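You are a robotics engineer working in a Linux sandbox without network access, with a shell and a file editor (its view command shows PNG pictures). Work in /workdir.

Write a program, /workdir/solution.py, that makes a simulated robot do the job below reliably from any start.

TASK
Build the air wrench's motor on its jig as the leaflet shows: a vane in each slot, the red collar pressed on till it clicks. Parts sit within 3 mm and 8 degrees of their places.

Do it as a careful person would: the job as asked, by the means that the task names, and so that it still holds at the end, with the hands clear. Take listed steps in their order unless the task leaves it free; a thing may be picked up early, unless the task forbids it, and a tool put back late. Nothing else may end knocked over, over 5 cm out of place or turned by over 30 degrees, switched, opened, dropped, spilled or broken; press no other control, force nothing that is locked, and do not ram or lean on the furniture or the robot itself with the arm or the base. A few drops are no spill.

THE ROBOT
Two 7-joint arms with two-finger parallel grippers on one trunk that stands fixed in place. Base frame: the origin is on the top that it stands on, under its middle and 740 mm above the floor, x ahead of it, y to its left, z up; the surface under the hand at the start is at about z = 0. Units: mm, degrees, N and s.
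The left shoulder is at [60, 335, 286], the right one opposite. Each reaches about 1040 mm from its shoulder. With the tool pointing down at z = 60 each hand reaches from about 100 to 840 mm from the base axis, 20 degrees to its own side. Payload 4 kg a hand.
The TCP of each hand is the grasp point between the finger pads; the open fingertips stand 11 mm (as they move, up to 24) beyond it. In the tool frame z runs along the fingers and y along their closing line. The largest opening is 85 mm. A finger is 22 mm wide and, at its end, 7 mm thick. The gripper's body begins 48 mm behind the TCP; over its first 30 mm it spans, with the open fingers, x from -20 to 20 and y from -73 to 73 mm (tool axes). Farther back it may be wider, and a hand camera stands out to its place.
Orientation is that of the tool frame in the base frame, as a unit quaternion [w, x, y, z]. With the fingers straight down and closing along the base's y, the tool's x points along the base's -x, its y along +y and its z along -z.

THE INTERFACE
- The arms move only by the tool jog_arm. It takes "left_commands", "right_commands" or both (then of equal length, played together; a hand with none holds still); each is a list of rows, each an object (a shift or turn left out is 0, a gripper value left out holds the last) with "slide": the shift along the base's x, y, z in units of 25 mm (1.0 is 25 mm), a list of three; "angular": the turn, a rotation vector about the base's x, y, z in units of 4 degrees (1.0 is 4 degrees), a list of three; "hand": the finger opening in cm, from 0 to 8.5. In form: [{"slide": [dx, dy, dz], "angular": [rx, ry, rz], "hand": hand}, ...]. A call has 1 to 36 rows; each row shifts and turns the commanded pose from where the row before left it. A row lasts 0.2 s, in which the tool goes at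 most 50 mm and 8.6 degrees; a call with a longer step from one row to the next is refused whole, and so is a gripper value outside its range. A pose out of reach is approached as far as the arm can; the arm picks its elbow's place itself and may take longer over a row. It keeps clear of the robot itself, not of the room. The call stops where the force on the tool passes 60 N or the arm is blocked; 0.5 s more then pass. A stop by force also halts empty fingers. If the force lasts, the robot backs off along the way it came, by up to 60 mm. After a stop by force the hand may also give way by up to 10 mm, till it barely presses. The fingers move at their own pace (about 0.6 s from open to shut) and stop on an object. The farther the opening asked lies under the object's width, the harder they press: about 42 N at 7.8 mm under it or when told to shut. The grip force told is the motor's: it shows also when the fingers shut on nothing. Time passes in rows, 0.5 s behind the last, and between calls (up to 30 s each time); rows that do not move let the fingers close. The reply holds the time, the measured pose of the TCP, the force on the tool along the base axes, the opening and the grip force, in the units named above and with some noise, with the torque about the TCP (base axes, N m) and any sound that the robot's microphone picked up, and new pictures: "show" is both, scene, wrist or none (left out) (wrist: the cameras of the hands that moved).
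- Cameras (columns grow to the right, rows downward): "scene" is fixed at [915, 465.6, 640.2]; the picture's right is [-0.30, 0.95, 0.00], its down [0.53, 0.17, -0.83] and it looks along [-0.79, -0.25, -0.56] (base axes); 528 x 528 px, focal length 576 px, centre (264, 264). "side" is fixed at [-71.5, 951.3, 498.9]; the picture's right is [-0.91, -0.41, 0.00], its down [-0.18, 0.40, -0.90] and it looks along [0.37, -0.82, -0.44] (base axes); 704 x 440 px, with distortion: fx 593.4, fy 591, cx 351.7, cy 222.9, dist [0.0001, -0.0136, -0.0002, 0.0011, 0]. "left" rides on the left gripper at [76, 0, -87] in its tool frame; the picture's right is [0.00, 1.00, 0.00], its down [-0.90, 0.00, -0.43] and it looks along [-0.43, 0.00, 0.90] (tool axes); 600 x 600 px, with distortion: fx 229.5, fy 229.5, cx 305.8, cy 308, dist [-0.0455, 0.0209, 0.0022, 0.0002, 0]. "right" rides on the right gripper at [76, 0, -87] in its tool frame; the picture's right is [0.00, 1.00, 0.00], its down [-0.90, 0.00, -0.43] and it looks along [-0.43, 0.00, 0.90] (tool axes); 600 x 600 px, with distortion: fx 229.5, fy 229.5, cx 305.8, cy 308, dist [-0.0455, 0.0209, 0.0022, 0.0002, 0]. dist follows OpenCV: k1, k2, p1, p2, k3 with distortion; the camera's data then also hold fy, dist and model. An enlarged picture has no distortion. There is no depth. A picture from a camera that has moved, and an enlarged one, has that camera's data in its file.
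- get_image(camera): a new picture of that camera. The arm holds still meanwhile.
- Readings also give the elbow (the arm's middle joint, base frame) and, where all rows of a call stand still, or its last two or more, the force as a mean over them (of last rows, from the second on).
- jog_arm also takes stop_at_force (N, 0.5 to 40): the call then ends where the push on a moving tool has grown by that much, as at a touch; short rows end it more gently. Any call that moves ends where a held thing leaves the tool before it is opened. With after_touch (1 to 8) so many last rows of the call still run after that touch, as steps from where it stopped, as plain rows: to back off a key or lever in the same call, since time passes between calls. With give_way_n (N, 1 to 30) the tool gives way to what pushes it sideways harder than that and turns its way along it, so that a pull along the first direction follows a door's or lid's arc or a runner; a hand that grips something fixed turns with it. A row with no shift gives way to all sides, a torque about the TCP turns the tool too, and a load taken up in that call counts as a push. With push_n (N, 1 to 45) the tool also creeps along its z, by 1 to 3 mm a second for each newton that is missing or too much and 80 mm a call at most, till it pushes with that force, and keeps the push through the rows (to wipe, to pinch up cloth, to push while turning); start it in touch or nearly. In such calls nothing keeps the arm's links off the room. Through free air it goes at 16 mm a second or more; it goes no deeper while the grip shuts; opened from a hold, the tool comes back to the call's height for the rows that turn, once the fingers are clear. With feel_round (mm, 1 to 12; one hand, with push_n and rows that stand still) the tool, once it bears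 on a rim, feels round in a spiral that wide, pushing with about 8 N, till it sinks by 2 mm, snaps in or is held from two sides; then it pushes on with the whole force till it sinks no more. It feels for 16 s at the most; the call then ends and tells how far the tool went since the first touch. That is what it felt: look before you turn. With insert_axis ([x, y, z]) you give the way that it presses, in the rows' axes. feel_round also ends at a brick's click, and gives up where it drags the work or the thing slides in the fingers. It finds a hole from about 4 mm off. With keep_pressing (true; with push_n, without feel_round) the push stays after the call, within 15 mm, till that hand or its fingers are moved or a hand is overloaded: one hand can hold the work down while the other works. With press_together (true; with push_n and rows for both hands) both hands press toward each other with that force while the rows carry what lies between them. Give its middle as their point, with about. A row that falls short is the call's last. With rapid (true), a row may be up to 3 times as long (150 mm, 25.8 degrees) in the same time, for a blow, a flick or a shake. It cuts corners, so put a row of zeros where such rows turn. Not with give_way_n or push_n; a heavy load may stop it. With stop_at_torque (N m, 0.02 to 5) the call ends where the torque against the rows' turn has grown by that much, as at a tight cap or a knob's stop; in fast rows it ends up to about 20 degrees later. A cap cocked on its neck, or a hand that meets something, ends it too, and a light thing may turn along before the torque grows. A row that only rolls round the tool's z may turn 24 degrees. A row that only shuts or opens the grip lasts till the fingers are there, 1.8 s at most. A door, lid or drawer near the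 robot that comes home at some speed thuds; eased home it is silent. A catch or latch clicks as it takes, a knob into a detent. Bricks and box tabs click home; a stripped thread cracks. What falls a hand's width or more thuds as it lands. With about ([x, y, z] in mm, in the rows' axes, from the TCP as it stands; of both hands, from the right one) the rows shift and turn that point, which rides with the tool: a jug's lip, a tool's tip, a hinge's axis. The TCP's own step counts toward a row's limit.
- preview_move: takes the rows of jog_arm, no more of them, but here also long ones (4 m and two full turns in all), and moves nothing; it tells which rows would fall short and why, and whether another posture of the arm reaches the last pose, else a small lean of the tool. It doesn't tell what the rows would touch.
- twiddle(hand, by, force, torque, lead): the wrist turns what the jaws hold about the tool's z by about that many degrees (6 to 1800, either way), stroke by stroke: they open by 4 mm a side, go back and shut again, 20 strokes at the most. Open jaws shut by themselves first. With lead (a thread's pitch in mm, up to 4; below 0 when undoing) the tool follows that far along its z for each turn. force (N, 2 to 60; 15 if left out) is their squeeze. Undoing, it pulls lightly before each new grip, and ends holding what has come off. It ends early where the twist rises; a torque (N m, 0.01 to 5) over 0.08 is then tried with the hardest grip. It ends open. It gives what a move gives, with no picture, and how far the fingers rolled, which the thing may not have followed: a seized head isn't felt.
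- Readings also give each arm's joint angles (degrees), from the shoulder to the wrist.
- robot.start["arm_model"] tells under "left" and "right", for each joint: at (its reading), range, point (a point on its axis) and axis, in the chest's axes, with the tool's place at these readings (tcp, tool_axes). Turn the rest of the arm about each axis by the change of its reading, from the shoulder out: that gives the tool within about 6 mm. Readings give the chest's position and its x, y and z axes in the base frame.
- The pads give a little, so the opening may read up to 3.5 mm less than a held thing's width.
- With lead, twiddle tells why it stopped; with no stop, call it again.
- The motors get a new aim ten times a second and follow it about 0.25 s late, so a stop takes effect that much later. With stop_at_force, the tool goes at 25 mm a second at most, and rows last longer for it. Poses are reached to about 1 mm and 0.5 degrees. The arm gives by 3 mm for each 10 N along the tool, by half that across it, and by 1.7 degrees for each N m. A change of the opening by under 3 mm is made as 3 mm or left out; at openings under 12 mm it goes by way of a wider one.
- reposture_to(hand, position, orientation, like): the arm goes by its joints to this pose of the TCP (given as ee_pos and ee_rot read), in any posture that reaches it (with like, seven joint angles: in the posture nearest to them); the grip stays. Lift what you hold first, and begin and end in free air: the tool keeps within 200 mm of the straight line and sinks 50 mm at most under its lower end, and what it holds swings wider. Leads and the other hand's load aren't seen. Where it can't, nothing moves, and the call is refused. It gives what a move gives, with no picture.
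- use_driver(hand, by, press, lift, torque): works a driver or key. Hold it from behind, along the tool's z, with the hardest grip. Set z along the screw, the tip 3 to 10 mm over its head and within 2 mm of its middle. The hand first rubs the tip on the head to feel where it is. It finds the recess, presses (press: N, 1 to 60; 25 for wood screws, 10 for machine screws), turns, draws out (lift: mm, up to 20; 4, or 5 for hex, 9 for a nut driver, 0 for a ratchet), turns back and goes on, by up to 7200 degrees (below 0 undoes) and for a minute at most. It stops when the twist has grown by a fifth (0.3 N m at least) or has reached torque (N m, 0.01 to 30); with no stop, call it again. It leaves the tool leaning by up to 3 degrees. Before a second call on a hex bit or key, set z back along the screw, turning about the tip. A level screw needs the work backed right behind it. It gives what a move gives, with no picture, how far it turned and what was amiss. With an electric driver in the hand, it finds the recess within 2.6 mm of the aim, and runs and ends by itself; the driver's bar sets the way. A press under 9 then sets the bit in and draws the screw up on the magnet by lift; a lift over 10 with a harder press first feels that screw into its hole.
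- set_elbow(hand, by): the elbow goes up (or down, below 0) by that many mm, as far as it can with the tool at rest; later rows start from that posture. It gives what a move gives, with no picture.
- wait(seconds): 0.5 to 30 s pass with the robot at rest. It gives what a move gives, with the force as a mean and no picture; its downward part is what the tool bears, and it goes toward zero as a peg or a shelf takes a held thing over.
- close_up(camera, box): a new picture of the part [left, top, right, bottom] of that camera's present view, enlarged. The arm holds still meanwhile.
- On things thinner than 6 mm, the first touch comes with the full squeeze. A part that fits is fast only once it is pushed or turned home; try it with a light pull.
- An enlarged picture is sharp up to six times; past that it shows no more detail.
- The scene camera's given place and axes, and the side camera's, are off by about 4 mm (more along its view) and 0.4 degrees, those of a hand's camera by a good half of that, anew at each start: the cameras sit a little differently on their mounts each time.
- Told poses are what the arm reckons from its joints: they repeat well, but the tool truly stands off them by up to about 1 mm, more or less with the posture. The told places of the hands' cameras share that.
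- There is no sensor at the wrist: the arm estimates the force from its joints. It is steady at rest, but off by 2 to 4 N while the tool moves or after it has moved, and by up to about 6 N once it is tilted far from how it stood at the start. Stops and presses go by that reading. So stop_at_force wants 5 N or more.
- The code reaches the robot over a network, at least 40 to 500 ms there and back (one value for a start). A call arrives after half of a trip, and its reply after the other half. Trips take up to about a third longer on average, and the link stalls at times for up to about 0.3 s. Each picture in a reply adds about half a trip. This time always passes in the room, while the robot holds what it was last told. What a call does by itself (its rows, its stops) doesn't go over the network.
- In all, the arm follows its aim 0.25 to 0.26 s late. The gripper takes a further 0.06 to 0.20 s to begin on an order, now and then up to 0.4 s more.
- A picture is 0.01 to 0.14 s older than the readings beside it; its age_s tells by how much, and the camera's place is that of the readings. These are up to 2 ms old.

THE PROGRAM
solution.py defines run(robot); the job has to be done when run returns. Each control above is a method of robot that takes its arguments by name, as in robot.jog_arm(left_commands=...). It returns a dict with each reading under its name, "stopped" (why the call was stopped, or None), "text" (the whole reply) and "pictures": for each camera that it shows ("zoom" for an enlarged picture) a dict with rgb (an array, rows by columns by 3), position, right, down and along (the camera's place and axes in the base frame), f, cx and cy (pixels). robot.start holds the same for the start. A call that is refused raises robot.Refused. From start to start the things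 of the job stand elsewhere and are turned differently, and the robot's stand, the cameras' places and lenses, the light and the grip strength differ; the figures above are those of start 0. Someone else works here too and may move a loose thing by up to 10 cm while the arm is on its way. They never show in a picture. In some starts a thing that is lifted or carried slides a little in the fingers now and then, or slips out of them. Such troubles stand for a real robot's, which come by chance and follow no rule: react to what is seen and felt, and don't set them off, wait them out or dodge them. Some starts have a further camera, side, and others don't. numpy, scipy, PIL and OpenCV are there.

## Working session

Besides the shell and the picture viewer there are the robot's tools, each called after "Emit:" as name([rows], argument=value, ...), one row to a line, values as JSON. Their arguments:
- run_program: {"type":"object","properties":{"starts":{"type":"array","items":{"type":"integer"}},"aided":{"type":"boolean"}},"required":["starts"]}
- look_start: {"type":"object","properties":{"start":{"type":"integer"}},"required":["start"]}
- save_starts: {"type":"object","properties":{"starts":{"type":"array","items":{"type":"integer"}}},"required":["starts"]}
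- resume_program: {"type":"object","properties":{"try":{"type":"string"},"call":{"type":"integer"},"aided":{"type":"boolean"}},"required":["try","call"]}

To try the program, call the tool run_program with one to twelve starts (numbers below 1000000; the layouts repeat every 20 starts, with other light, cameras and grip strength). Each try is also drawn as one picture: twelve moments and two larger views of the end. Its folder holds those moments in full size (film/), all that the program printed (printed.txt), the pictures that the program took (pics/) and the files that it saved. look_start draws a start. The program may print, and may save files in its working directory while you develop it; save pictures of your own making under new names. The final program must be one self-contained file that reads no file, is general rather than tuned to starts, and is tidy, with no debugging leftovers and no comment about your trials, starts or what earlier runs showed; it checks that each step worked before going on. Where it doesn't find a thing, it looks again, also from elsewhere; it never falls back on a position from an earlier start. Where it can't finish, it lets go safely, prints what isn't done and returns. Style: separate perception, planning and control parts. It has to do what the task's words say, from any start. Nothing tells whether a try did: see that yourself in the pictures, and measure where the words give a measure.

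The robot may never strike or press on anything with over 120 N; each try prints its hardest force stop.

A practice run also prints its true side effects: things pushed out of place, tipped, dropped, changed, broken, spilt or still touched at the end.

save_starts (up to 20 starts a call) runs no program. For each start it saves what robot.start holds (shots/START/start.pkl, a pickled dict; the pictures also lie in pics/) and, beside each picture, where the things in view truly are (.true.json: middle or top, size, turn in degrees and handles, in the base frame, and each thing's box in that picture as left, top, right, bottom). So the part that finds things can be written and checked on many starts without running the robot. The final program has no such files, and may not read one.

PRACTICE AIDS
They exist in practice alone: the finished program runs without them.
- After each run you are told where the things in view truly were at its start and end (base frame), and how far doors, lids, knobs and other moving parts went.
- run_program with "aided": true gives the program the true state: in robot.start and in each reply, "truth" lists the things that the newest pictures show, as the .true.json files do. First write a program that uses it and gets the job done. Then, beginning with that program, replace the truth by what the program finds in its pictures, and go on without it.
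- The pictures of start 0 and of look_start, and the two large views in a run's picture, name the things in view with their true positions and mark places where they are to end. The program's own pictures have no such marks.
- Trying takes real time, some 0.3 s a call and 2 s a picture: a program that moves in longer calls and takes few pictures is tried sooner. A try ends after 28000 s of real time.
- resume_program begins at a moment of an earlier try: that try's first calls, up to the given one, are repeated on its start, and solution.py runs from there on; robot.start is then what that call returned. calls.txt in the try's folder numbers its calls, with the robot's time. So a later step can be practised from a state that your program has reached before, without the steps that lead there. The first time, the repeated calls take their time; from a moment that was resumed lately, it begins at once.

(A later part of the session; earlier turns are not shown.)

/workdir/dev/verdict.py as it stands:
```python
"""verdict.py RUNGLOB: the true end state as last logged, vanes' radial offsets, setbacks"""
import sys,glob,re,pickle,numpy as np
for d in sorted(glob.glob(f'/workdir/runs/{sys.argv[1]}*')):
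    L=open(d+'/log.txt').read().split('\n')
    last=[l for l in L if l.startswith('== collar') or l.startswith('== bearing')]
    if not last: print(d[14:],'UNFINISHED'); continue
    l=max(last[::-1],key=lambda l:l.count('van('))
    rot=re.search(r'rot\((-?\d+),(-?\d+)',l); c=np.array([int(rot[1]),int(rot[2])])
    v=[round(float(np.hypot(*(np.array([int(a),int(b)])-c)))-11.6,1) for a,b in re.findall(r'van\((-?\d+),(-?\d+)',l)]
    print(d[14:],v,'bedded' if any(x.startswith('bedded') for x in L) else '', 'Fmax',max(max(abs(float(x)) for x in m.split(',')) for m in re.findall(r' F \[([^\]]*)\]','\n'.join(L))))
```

Emit:
run_program(starts=[174,175,177,179,192,198], aided=true)

```text
start 174: the program ran to its end; ended at 655 s after 447 calls; force stops 0; side effects: none; picture: runs/078_start174/film.png
truly, at the start (base frame, mm): long dowel middle [315.0, 160.0, 54.0], turned -90.0 degrees; bronze end plate middle [159.0, 164.0, 8.0], turned -140.0 degrees; slotted rotor middle [100.0, 12.0, 40.0], turned -116.0 degrees; motor cylinder middle [361.0, -34.0, 24.0], turned -47.0 degrees; fibre vane middle [200.0, -110.0, 30.0], turned -90.0 degrees; fibre vane middle [200.0, -140.0, 30.0], turned -90.0 degrees; fibre vane middle [200.0, -170.0, 30.0], turned -90.0 degrees; fibre vane middle [200.0, -200.0, 30.0], turned -90.0 degrees; fibre vane middle [200.0, -230.0, 30.0], turned -90.0 degrees; fibre vane middle [200.0, -260.0, 30.0], turned -90.0 degrees; alloy end plate middle [150.0, 54.0, 6.0], turned -96.0 degrees; rotor bearing middle [105.0, -214.0, 4.0], turned 165.0 degrees; snap collar middle [383.0, -325.0, 5.0], turned 45.0 degrees; tool oil tin middle [607.0, -550.0, 55.0], turned -76.0 degrees; leaflet middle [532.0, -81.0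, 133.0], turned -88.0 degrees
truly, at the end (base frame, mm): long dowel middle [268.0, 10.0, 60.0], turned -89.0 degrees; bronze end plate middle [245.0, 10.0, 38.0], turned -90.0 degrees; slotted rotor middle [246.0, 10.0, 73.0], turned -149.0 degrees; motor cylinder middle [245.0, 10.0, 66.0], turned -90.0 degrees; fibre vane middle [234.0, 17.0, 67.0], turned -31.0 degrees; fibre vane middle [235.0, 5.0, 67.0], turned -151.0 degrees; fibre vane middle [245.0, 23.0, 67.0], turned -88.0 degrees; fibre vane middle [245.0, -2.0, 67.0], turned -90.0 degrees; fibre vane middle [256.0, 16.0, 67.0], turned 29.0 degrees; fibre vane middle [256.0, 4.0, 67.0], turned -29.0 degrees; alloy end plate middle [246.0, 11.0, 95.0], turned -91.0 degrees; rotor bearing middle [246.0, 11.0, 97.0], turned 165.0 degrees; snap collar middle [246.0, 10.0, 106.0], turned 105.0 degrees
The motor is built.

start 175: the program ran to its end; ended at 808 s after 507 calls; force stops 0; side effects: none; picture: runs/078_start175/film.png
truly, at the start (base frame, mm): long dowel middle [315.0, 160.0, 54.0], turned -90.0 degrees; bronze end plate middle [113.0, -119.0, 8.0], turned -99.0 degrees; slotted rotor middle [132.0, 124.0, 40.0], turned 91.0 degrees; motor cylinder middle [225.0, 207.0, 24.0], turned 35.0 degrees; fibre vane middle [200.0, -110.0, 30.0], turned -90.0 degrees; fibre vane middle [200.0, -140.0, 30.0], turned -90.0 degrees; fibre vane middle [200.0, -170.0, 30.0], turned -90.0 degrees; fibre vane middle [200.0, -200.0, 30.0], turned -90.0 degrees; fibre vane middle [200.0, -230.0, 30.0], turned -90.0 degrees; fibre vane middle [200.0, -260.0, 30.0], turned -90.0 degrees; alloy end plate middle [296.0, -208.0, 6.0], turned -114.0 degrees; rotor bearing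 middle [258.0, -356.0, 4.0], turned -148.0 degrees; snap collar middle [376.0, -297.0, 5.0], turned -23.0 degrees; leaflet middle [475.0, 137.0, 133.0], turned -84.0 degrees; tool oil tin middle [607.0, -550.0, 55.0], turned -76.0 degrees
truly, at the end (base frame, mm): long dowel middle [268.0, 10.0, 60.0], turned -82.0 degrees; bronze end plate middle [245.0, 10.0, 38.0], turned -90.0 degrees; slotted rotor middle [245.0, 11.0, 73.0], turned 90.0 degrees; motor cylinder middle [246.0, 10.0, 66.0], turned -91.0 degrees; fibre vane middle [235.0, 4.0, 67.0], turned -150.0 degrees; fibre vane middle [245.0, -2.0, 67.0], turned -89.0 degrees; fibre vane middle [255.0, 16.0, 67.0], turned 30.0 degrees; fibre vane middle [255.0, 5.0, 67.0], turned -29.0 degrees; alloy end plate middle [245.0, 10.0, 95.0], turned -91.0 degrees; rotor bearing middle [245.0, 10.0, 97.0], turned -103.0 degrees; snap collar middle [245.0, 11.0, 106.0], turned -14.0 degrees
dowel: it slipped out of the fingers
vane: it slipped out of the fingers
alloy end plate: it slipped out of the fingers
The motor is built.

start 177: the program ran to its end; ended at 686 s after 477 calls; force stops 0; side effects: none; picture: runs/078_start177/film.png
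truly, at the start (base frame, mm): long dowel middle [315.0, 160.0, 54.0], turned -90.0 degrees; bronze end plate middle [350.0, 33.0, 8.0], turned 54.0 degrees; slotted rotor middle [288.0, 327.0, 40.0], turned -33.0 degrees; motor cylinder middle [114.0, 149.0, 24.0], turned -59.0 degrees; fibre vane middle [200.0, -110.0, 30.0], turned -90.0 degrees; fibre vane middle [200.0, -140.0, 30.0], turned -90.0 degrees; fibre vane middle [200.0, -170.0, 30.0], turned -90.0 degrees; fibre vane middle [200.0, -200.0, 30.0], turned -90.0 degrees; fibre vane middle [200.0, -230.0, 30.0], turned -90.0 degrees; fibre vane middle [200.0, -260.0, 30.0], turned -90.0 degrees; alloy end plate middle [104.0, 14.0, 6.0], turned 12.0 degrees; rotor bearing middle [152.0, -56.0, 4.0], turned 61.0 degrees; snap collar middle [254.0, -95.0, 5.0], turned -91.0 degrees; leaflet middle [511.0, 58.0, 133.0], turned -90.0 degrees; tool oil tin middle [607.0, -550.0, 55.0], turned -76.0 degrees; leaflet middle [833.0, -290.0, 133.0], turned 90.0 degrees
truly, at the end (base frame, mm): long dowel middle [268.0, 9.0, 60.0], turned -88.0 degrees; bronze end plate middle [245.0, 10.0, 38.0], turned -91.0 degrees; slotted rotor middle [245.0, 10.0, 73.0], turned -79.0 degrees; motor cylinder middle [245.0, 10.0, 66.0], turned -92.0 degrees; fibre vane middle [233.0, 14.0, 67.0], turned -21.0 degrees; fibre vane middle [235.0, 2.0, 67.0], turned -141.0 degrees; fibre vane middle [243.0, 22.0, 67.0], turned -83.0 degrees; fibre vane middle [247.0, -2.0, 67.0], turned -83.0 degrees; fibre vane middle [253.0, 18.0, 67.0], turned 39.0 degrees; fibre vane middle [256.0, 7.0, 67.0], turned -21.0 degrees; alloy end plate middle [245.0, 11.0, 95.0], turned -95.0 degrees; rotor bearing middle [245.0, 11.0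, 97.0], turned 75.0 degrees; snap collar middle [245.0, 10.0, 106.0], turned -61.0 degrees
alloy end plate: it isn't where it was
The motor is built.

start 179: the program ran to its end; ended at 747 s after 465 calls; force stops 0; side effects: none; picture: runs/078_start179/film.png
truly, at the start (base frame, mm): long dowel middle [315.0, 160.0, 54.0], turned -90.0 degrees; bronze end plate middle [125.0, -11.0, 8.0], turned 171.0 degrees; slotted rotor middle [240.0, -64.0, 40.0], turned -62.0 degrees; motor cylinder middle [28.0, 193.0, 24.0], turned 71.0 degrees; fibre vane middle [200.0, -110.0, 30.0], turned -90.0 degrees; fibre vane middle [200.0, -140.0, 30.0], turned -90.0 degrees; fibre vane middle [200.0, -170.0, 30.0], turned -90.0 degrees; fibre vane middle [200.0, -200.0, 30.0], turned -90.0 degrees; fibre vane middle [200.0, -230.0, 30.0], turned -90.0 degrees; fibre vane middle [200.0, -260.0, 30.0], turned -90.0 degrees; alloy end plate middle [311.0, -145.0, 6.0], turned -100.0 degrees; rotor bearing middle [351.0, -22.0, 4.0], turned 93.0 degrees; snap collar middle [304.0, -373.0, 5.0], turned 90.0 degrees; tool oil tin middle [607.0, -550.0, 55.0], turned -76.0 degrees; leaflet middle [540.0, -107.0, 133.0], turned -88.0 degrees
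truly, at the end (base frame, mm): long dowel middle [268.0, 10.0, 60.0], turned -88.0 degrees; bronze end plate middle [245.0, 10.0, 38.0], turned -89.0 degrees; slotted rotor middle [245.0, 10.0, 73.0], turned -30.0 degrees; motor cylinder middle [246.0, 10.0, 66.0], turned -89.0 degrees; fibre vane middle [235.0, 16.0, 67.0], turned -28.0 degrees; fibre vane middle [235.0, 4.0, 67.0], turned -150.0 degrees; fibre vane middle [245.0, 21.0, 67.0], turned -90.0 degrees; fibre vane middle [245.0, -3.0, 67.0], turned -90.0 degrees; fibre vane middle [256.0, 16.0, 67.0], turned 30.0 degrees; fibre vane middle [256.0, 4.0, 67.0], turned -30.0 degrees; alloy end plate middle [245.0, 10.0, 95.0], turned -90.0 degrees; rotor bearing middle [245.0, 10.0, 97.0], turned 77.0 degrees; snap collar middle [245.0, 10.0, 106.0], turned 150.0 degrees
The motor is built.

start 192: the program ran to its end; ended at 679 s after 458 calls; force stops 0; side effects: none; picture: runs/078_start192/film.png
truly, at the start (base frame, mm): long dowel middle [251.0, -18.0, 54.0], turned -45.0 degrees; bronze end plate middle [352.0, -46.0, 8.0], turned 177.0 degrees; slotted rotor middle [241.0, -148.0, 40.0], turned 45.0 degrees; motor cylinder middle [405.0, -138.0, 24.0], turned -175.0 degrees; fibre vane middle [361.0, -290.0, 30.0], turned -45.0 degrees; fibre vane middle [382.0, -311.0, 30.0], turned -45.0 degrees; fibre vane middle [403.0, -332.0, 30.0], turned -45.0 degrees; fibre vane middle [424.0, -354.0, 30.0], turned -45.0 degrees; fibre vane middle [445.0, -375.0, 30.0], turned -45.0 degrees; fibre vane middle [467.0, -396.0, 30.0], turned -45.0 degrees; alloy end plate middle [348.0, -522.0, 6.0], turned 167.0 degrees; rotor bearing middle [290.0, -268.0, 4.0], turned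 132.0 degrees; snap collar middle [300.0, -377.0, 5.0], turned 132.0 degrees; leaflet middle [532.0, 31.0, 133.0], turned -46.0 degrees
truly, at the end (base frame, mm): long dowel middle [324.0, -157.0, 60.0], turned -75.0 degrees; bronze end plate middle [308.0, -173.0, 38.0], turned -45.0 degrees; slotted rotor middle [308.0, -172.0, 73.0], turned 73.0 degrees; motor cylinder middle [308.0, -173.0, 66.0], turned -45.0 degrees; fibre vane middle [297.0, -175.0, 67.0], turned 13.0 degrees; fibre vane middle [305.0, -184.0, 67.0], turned 74.0 degrees; fibre vane middle [300.0, -165.0, 67.0], turned -47.0 degrees; fibre vane middle [316.0, -181.0, 67.0], turned -45.0 degrees; fibre vane middle [312.0, -162.0, 67.0], turned -108.0 degrees; fibre vane middle [319.0, -170.0, 67.0], turned 14.0 degrees; alloy end plate middle [308.0, -172.0, 95.0], turned -45.0 degrees; rotor bearing middle [308.0, -172.0, 97.0], turned 147.0 degrees; snap collar middle [308.0, -172.0, 106.0], turned 102.0 degrees; leaflet middle [533.0, 31.0, 133.0], turned -46.0 degrees
The motor is built.

start 198: the program ran to its end; ended at 1130 s after 643 calls; force stops 0; side effects: none; picture: runs/078_start198/film.png
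truly, at the start (base frame, mm): long dowel middle [365.0, 310.0, 54.0], turned -90.0 degrees; bronze end plate middle [280.0, 293.0, 8.0], turned 109.0 degrees; slotted rotor middle [444.0, 400.0, 16.0], turned 88.0 degrees; motor cylinder middle [61.0, 222.0, 24.0], turned 8.0 degrees; fibre vane middle [250.0, 40.0, 30.0], turned -90.0 degrees; fibre vane middle [250.0, 10.0, 30.0], turned -90.0 degrees; fibre vane middle [250.0, -20.0, 30.0], turned -90.0 degrees; fibre vane middle [250.0, -50.0, 30.0], turned -90.0 degrees; fibre vane middle [250.0, -80.0, 30.0], turned -90.0 degrees; fibre vane middle [250.0, -110.0, 30.0], turned -90.0 degrees; alloy end plate middle [112.0, 109.0, 6.0], turned 25.0 degrees; rotor bearing middle [393.0, 225.0, 4.0], turned 118.0 degrees; snap collar middle [412.0, 176.0, 5.0], turned -149.0 degrees; leaflet middle [585.0, 226.0, 133.0], turned -96.0 degrees
truly, at the end (base frame, mm): long dowel middle [318.0, 160.0, 60.0], turned -120.0 degrees; bronze end plate middle [295.0, 160.0, 38.0], turned -91.0 degrees; slotted rotor middle [295.0, 160.0, 73.0], turned 90.0 degrees; motor cylinder middle [295.0, 160.0, 66.0], turned -91.0 degrees; fibre vane middle [284.0, 166.0, 67.0], turned -30.0 degrees; fibre vane middle [295.0, 172.0, 67.0], turned -92.0 degrees; fibre vane middle [305.0, 154.0, 67.0], turned -31.0 degrees; alloy end plate middle [295.0, 160.0, 95.0], turned -91.0 degrees; rotor bearing middle [295.0, 160.0, 97.0], turned 133.0 degrees; snap collar middle [295.0, 160.0, 106.0], turned -135.0 degrees
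bronze end plate: it isn't where it was
rotor: it slipped out of the fingers
vane: it slipped out of the fingers
vane: it isn't where it was
The motor is built.
```

```bash
cd /workdir && python3 dev/verdict.py '078*'; grep -n '==' runs/078_start177/log.txt | cut -c1-400 | head -60
```

```text
078_start174 [0.9, 0.1, 0.4, 1.4, 0.5, 1.4]  Fmax 46.2
078_start175 [-0.4, 0.6, 0.4, 1.4, -0.4, 0.1]  Fmax 41.1
078_start177 [1.0, 1.2, 0.6, 1.6, -1.0, 0.1]  Fmax 26.8
078_start179 [0.1, 0.1, -0.6, 1.4, 0.9, 0.9]  Fmax 35.8
078_start192 [0.1, 0.9, -0.6, 0.4, -0.8, -0.8]  Fmax 37.6
078_start198 [0.9, 0.9, 0.4, -0.6, 0.1, 0.1]  Fmax 39.8
84:== dowel 0.0 @69 cpu 14 
124:== bronze end plate 0.0 @103 cpu 16 dow(23,-0,60 y-2 t1)
159:== rotor 30 @130 cpu 20 dow(23,-0,60 y-2 t1) bro(0,-0,38 y-0 t0)
187:== cylinder 0.0 @153 cpu 22 dow(23,-0,60 y-2 t1) bro(0,-0,38 y-0 t0) rot(0,-0,73 y-0 t0)
229:== vane 150 @185 cpu 26 dow(23,-0,60 y-2 t1) bro(0,-0,38 y-0 t0) rot(0,-0,73 y-0 t0) cyl(-1,-0,66 y-0 t0)
259:== vane -150 @210 cpu 27 dow(23,-0,60 y-2 t1) bro(0,-0,38 y-0 t0) rot(0,-0,73 y-0 t0) cyl(-1,-0,66 y-0 t0) van(-10,6,67 y57 t0)
298:== vane 90 @244 cpu 29 dow(23,-1,60 y-2 t1) bro(0,-1,38 y-0 t0) rot(0,-1,73 y-1 t0) cyl(-1,-1,66 y-0 t0) van(-10,6,67 y57 t0) van(-11,-6,67 y-63 t0)
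331:== vane -90 @272 cpu 31 dow(23,-1,60 y-2 t1) bro(0,-1,38 y-0 t0) rot(0,-1,73 y-0 t0) cyl(-1,-1,66 y-0 t0) van(-10,6,67 y57 t0) van(-11,-6,67 y-63 t0) van(0,11,67 y-1 t0)
361:== vane 30 @297 cpu 32 dow(23,-1,60 y-2 t1) bro(0,-1,38 y-0 t0) rot(-1,-1,73 y-1 t0) cyl(0,-1,66 y-0 t0) van(-10,6,67 y57 t0) van(-11,-6,67 y-63 t0) van(0,11,67 y-1 t0) van(0,-12,67 y-1 t0)
391:== vane -30 @322 cpu 34 dow(23,-2,60 y-2 t1) bro(0,-1,38 y-1 t0) rot(0,-1,73 y-1 t0) cyl(0,-1,66 y-2 t0) van(-10,6,67 y57 t0) van(-11,-6,67 y-63 t0) van(0,11,67 y-2 t0) van(0,-12,67 y-1 t0) van(10,5,67 y116 t0)
420:== alloy end plate 0.0 @346 cpu 36 dow(23,-2,60 y-2 t1) bro(0,-1,38 y-1 t0) rot(0,-1,73 y-1 t0) cyl(0,-1,66 y-2 t0) van(-10,6,67 y57 t0) van(-11,-6,67 y-63 t0) van(0,11,67 y-2 t0) van(0,-12,67 y-1 t0) van(10,5,67 y116 t0) van(9,-7,67 y58 t0)
430:== alloy end plate 0.0 @355 cpu 37 dow(23,-1,60 y-2 t1) bro(0,-0,38 y-1 t0) rot(0,-0,73 y-1 t0) cyl(0,-0,66 y-2 t0) van(-10,6,67 y57 t0) van(-11,-6,67 y-63 t0) van(0,12,67 y-2 t0) van(0,-11,67 y-1 t0) van(10,6,67 y116 t0) van(9,-6,67 y58 t0)
487:== bearing 0.0 @400 cpu 40 dow(23,-2,60 y2 t1) bro(0,-1,38 y-1 t0) rot(0,-1,73 y13 t0) cyl(0,-1,66 y-2 t0) van(-12,3,67 y68 t0) van(-9,-9,67 y-52 t0) van(-2,12,67 y7 t0) van(3,-13,67 y7 t0) van(9,7,67 y128 t0) van(11,-5,67 y68 t0) all(0,-2,95 y-2 t0)
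534:== collar 0.0 @440 cpu 42 dow(23,-2,60 y2 t1) bro(0,-1,38 y-1 t0) rot(0,0,73 y11 t0) cyl(0,-1,66 y-2 t0) van(-12,4,67 y69 t0) van(-10,-8,67 y-51 t0) van(-2,12,67 y7 t0) van(2,-13,67 y7 t0) van(8,7,67 y129 t0) van(11,-4,67 y69 t0) all(0,0,95 y-5 t0) bea(0,0,97 y165 t1)
```

```bash
cd /workdir; wc -l src/*
```

```text
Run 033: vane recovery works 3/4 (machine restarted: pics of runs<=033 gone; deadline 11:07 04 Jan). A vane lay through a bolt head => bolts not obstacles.
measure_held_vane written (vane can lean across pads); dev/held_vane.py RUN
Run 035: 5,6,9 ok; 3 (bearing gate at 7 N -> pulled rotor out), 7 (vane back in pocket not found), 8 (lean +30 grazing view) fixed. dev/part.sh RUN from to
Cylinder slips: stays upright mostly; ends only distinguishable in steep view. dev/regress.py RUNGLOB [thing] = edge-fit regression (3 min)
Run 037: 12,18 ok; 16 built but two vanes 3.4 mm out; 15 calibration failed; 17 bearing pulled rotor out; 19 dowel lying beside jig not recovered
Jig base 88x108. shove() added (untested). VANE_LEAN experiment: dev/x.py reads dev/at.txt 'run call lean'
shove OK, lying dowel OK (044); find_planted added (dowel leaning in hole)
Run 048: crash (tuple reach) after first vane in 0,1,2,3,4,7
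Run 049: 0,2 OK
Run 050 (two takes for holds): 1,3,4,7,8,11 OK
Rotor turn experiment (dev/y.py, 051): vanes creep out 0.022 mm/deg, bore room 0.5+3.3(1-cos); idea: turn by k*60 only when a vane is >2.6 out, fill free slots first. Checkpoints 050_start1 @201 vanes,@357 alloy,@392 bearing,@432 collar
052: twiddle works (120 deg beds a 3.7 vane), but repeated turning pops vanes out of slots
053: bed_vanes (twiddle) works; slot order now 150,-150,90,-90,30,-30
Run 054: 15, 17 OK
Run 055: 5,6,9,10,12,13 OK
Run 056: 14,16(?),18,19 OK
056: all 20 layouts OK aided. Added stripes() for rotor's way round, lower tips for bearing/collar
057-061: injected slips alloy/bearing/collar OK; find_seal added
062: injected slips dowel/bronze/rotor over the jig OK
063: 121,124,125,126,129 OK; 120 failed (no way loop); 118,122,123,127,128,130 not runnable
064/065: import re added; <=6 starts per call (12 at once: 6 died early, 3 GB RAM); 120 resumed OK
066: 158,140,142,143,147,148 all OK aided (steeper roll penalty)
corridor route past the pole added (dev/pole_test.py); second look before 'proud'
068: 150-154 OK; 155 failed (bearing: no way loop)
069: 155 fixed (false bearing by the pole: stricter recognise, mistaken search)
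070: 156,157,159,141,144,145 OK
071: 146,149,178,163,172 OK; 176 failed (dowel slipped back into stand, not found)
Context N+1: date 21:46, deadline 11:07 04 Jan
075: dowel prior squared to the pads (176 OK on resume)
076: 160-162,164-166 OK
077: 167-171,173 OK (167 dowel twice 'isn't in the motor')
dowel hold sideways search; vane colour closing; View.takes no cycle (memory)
   154 src/10_head.py
   110 src/11_shapes.py
   126 src/20_view.py
   125 src/21_patterns.py
   363 src/22_edges.py
    51 src/23_finding.py
   207 src/24_fallen.py
   119 src/30_room.py
   523 src/31_plans.py
   277 src/40_arm.py
   284 src/41_scout.py
   361 src/42_job.py
  2700 total
```

```bash
cd /workdir && sed -n 420,490p runs/078_start177/log.txt | cut -c1-330
```

```text
== alloy end plate 0.0 @346 cpu 36 dow(23,-2,60 y-2 t1) bro(0,-1,38 y-1 t0) rot(0,-1,73 y-1 t0) cyl(0,-1,66 y-2 t0) van(-10,6,67 y57 t0) van(-11,-6,67 y-63 t0) van(0,11,67 y-2 t0) van(0,-12,67 y-1 t0) van(10,5,67 y116 t0) van(9,-7,67 y58 t0)
plan right 24.5 lean 30 30 width 58 72.0 goal [244.9   10.51  89.  ] 0
  #348 t471.8 l n28   [92.1, 693.3, 219.8] F [-0.9, 1.2, 0.1] g 0.0 w 11.9 q [-51, 16, 43, 109, -12, 60, -15]  
  #349 t474.4 reposture_to  [91.9, 694.0, 219.7] q [-83, 13, 3, 108, -1, 58, -28] 
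  #351 t482.1 r n35  7.2 [106.9, 16.0, 153.1] F [3.5, -1.9, -0.9] g 0.1 w 72.0 q [30, 49, -61, 100, 17, 70, 113]  
  #352 t484.1 set_elbow 66.51 [107.5, 16.0, 153.0] q [50, 36, -24, 100, -8, 68, 139] 
  #353 t485.7 r n4   [107.4, 15.9, 44.0] F [1.1, -2.1, -0.5] g 0.2 w 72.0 q [52, 48, -22, 104, -5, 53, 141]  
  #355 close_up ['pics/397_zoom.png']
confirm [107.21  20.27  12.  ] -77.41 was [104.17  14.4    0.  ] -257.41 fit 0.03 colours 0.0
SETBACK it isn't where it was
== alloy end plate 0.0 @355 cpu 37 dow(23,-1,60 y-2 t1) bro(0,-0,38 y-1 t0) rot(0,-0,73 y-1 t0) cyl(0,-0,66 y-2 t0) van(-10,6,67 y57 t0) van(-11,-6,67 y-63 t0) van(0,12,67 y-2 t0) van(0,-11,67 y-1 t0) van(10,6,67 y116 t0) van(9,-6,67 y58 t0)
  #357 t494.2 r n36   [164.1, -78.7, 209.4] F [2.2, 1.8, -1.8] g 0.1 w 72.0 q [70, 3, 3, 124, 0, 54, 22]  
  #358 t495.1 r n2   [104.0, -79.4, 209.4] F [2.7, -1.4, -1.2] g 0.1 w 72.0 q [76, 0, -4, 126, 0, 53, 9]  
  #359 t496.4 r n1  8.5 [104.3, -79.4, 209.4] F [2.8, -1.8, -1.2] g 0.1 w 85.0 q [76, 0, -4, 126, 0, 53, 10]  
  #360 get_image ['pics/402_right.png']
hunches [('alloy', 0.91, 77.0, -66.0), ('alloy', 0.1, 303.0, 8.0)]
  #361 close_up ['pics/403_zoom.png']
recognise alloy end plate 0.91 [ 77.38 -66.4    0.  ] [ 77.53 -66.43   0.  ] -256 fit 0.97 colours 0.42
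suspects []
plan left 27.3 lean 30 30 width 58 72.0 goal [244.66  10.34  89.  ] 0
  #363 t504.7 r n30   [88.2, -692.1, 218.2] F [0.5, -0.2, -0.2] g 0.1 w 85.0 q [-35, 22, 67, 111, -23, 62, 37]  
  #364 t506.2 set_elbow 18.22 [88.2, -692.3, 218.3] q [-46, 17, 51, 110, -15, 60, 28] 
  #365 t509.8 reposture_to  [87.4, -691.5, 219.0] q [-83, 13, 4, 109, -1, 58, 12] 
  #367 t517.8 l n36  7.2 [169.4, -13.3, 162.0] F [-3.1, 0.2, -0.7] g 0.1 w 72.7 q [14, 42, -61, 108, 12, 56, 96]  
  #368 t519.3 l n5  7.2 [80.2, -68.8, 153.9] F [-2.1, -0.6, 0.3] g 0.0 w 72.7 q [39, 55, -63, 90, 21, 76, 109]  
  #369 t521.5 set_elbow 79.87 [80.3, -68.5, 154.2] q [58, 40, -23, 90, -7, 73, 136] 
  #370 t522.9 l n4   [80.9, -68.7, 44.4] F [-3.2, -1.4, -0.2] g 0.0 w 72.7 q [59, 51, -21, 94, -5, 59, 139]  
  #372 close_up ['pics/415_zoom.png']
confirm [ 77.61 -66.43   0.  ] -257.02 was [ 77.53 -66.43   0.  ] -256.5 fit 1.0 colours 0.98
  #373 t524.8 l n4   [81.0, -68.2, 36.9] F [-2.5, -1.0, -0.4] g 0.1 w 72.7 q [60, 52, -21, 94, -5, 58, 139]  
  #374 t526.5 l n6 {'stop_at_force': 7.0}  [80.9, -67.9, 25.3] F [-2.9, 0.1, 0.2] g 0.0 w 72.7 q [60, 53, -21, 94, -4, 57, 139]  
  #375 t528.2 l n1  0.0 [81.0, -68.0, 25.4] F [-2.7, 1.1, 4.3] g 41.4 w 57.2 q [60, 53, -21, 94, -4, 57, 140]  
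ref None
  #376 t530.4 l n4   [79.9, -67.5, 44.7] F [-2.1, -0.2, -2.3] g 42.1 w 57.2 q [59, 51, -22, 94, -4, 59, 139]  
  #378 t539.0 l n36   [282.9, -71.5, 122.9] F [-1.2, 2.6, -2.2] g 41.6 w 57.2 q [58, 41, -35, 104, -122, -66, 42]  
  #379 t540.4 l n4   [238.2, -35.3, 163.4] F [0.5, 0.5, 0.2] g 42.3 w 57.2 q [61, 39, -33, 94, -140, -81, 26]  
  #380 close_up ['pics/424_zoom.png']
  #381 t542.2 l n5   [238.9, -35.2, 147.4] F [-0.1, 2.1, 0.0] g 41.4 w 57.2 q [61, 41, -32, 95, -139, -79, 24]  
  #382 close_up ['pics/426_zoom.png']
hold [-9.1   0.03 23.44] moved [ 0.35  0.03 -0.42] [-0.93  2.71 -1.39] fit 0.97 true ([-0.7, 0.1, 0.2], 0) tilt 2.9
  #383 close_up ['pics/427_zoom.png']
mark shaft [ 0.01 -0.36  0.  ] 0.0 fit 1.0
  #384 close_up ['pics/428_zoom.png']
mark dowel [ 0.78 -2.02  0.  ] 0.0 fit 1.0
  #385 t544.7 l n6   [243.4, 8.2, 147.5] F [0.8, 2.0, -1.1] g 41.0 w 57.2 q [55, 35, -35, 106, -138, -72, 28]  
  #386 t546.5 l n6 {'stop_at_force': 7.0}  [243.8, 8.4, 140.3] F [0.7, 1.2, -0.5] g 41.6 w 57.2 q [56, 36, -35, 106, -138, -71, 27]  
  #387 t548.1 l n5 {'stop_at_force': 7.0}  [243.6, 8.5, 133.2] F [-0.5, 0.3, 0.1] g 41.7 w 57.2 q [56, 37, -34, 106, -137, -70, 27]  
  #388 close_up ['pics/432_zoom.png']
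hold [-9.06  0.26 23.34] moved [ 0.04  0.23 -0.1 ] [-0.25  0.39 -0.23] fit 0.93 true ([-0.7, 0.2, -0.0], 3) tilt 0.64
  #389 t549.3 l n2 {'stop_at_force': 7.0}  [243.8, 8.5, 133.1] F [-0.3, 0.8, 0.5] g 41.4 w 57.2 q [55, 37, -35, 106, -137, -70, 27]  
  #390 t550.9 l n5 {'stop_at_force': 7.0}  [243.9, 8.3, 126.3] F [-0.4, 1.6, 1.2] g 41.2 w 57.2 q [56, 37, -34, 107, -137, -69, 26]  
  #391 close_up ['pics/435_zoom.png']
hold [-9.03 -0.04 23.22] moved [ 0.03 -0.3  -0.11] [-0.08  0.31 -0.15] fit 0.89 true ([-0.7, 0.3, 0.2], 3) tilt 0.35
  #392 t553.0 l n6 {'stop_at_force': 7.0}  [244.3, 7.9, 117.0] F [0.1, 1.3, 0.6] g 41.7 w 57.2 q [56, 39, -33, 106, -138, -69, 24]  
  #393 t554.6 l n5 {'stop_at_force': 7.0}  [244.0, 7.9, 115.5] F [-0.7, 1.9, 1.5] g 41.4 w 57.2 q [56, 39, -33, 106, -138, -69, 24] stopped in row 5 (left hand): TOUCH 
  #394 close_up ['pics/438_zoom.png']
hold [-8.99  0.07 22.87] moved [ 0.05  0.11 -0.36] [-0.32  0.41  0.52] fit 0.92 true ([-1.1, 0.7, 0.6], 2) tilt 0.53
  #395 t572.0 l n2 {'push_n': 10.0, 'feel_round': 3.0, 'insert_axis': [0, 0, -1]}  [244.1, 6.2, 114.2] F [4.0, 4.7, 7.4] g 41.1 w 57.2 q [56, 40, -34, 106, -137, -69, 23]  ['the left tool went since the first touch: [0.3, -1.6, -1.0]']
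felt [245.45   8.33  89.76] [245.09  10.2   89.  ]
  #396 close_up ['pics/441_zoom.png']
hold [-8.95  0.21 23.6 ] moved [0.04 0.14 0.74] [-0.06  0.35  0.19] fit 1.0 true ([-0.8, -0.2, -0.3], 1) tilt 1.38
lowered [245.81   8.5   89.12] [245.09  10.2   89.  ]
  #397 t573.7 l n1  6.7 [243.9, 6.4, 114.1] F [-0.9, -0.8, 0.3] g 0.1 w 67.7 q [56, 40, -34, 106, -137, -69, 23]  
  #398 t575.5 l n6   [241.0, 4.4, 149.6] F [-0.9, 0.5, 0.6] g 0.1 w 67.7 q [55, 36, -36, 103, -140, -74, 27]  
  #399 t576.3 l n1   [244.9, 6.0, 149.1] F [0.0, 1.0, 0.7] g 0.1 w 67.7 q [55, 36, -36, 104, -139, -73, 27]  
  #400 close_up ['pics/445_zoom.png']
seat [ 0.51 -0.97 -0.34] [-0.15 -0.2  -2.09] fit 1.0 colours 1.0
== bearing 0.0 @400 cpu 40 dow(23,-2,60 y2 t1) bro(0,-1,38 y-1 t0) rot(0,-1,73 y13 t0) cyl(0,-1,66 y-2 t0) van(-12,3,67 y68 t0) van(-9,-9,67 y-52 t0) van(-2,12,67 y7 t0) van(3,-13,67 y7 t0) van(9,7,67 y128 t0) van(11,-5,67 y68 t0) all(0,-2,95 y-2 t0)
plan left 3.7 lean 0 0 width 28 42.0 goal [244.9   10.51 100.5 ] 0
  #402 t581.6 l n16  4.2 [152.6, -55.3, 144.4] F [-1.0, -0.2, -0.9] g 0.0 w 42.5 q [36, 39, -62, 109, -139, -58, 78]  
  #403 t583.5 set_elbow 49.0 [153.0, -55.4, 143.6] q [55, 27, -29, 109, -162, -48, 101] 
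```

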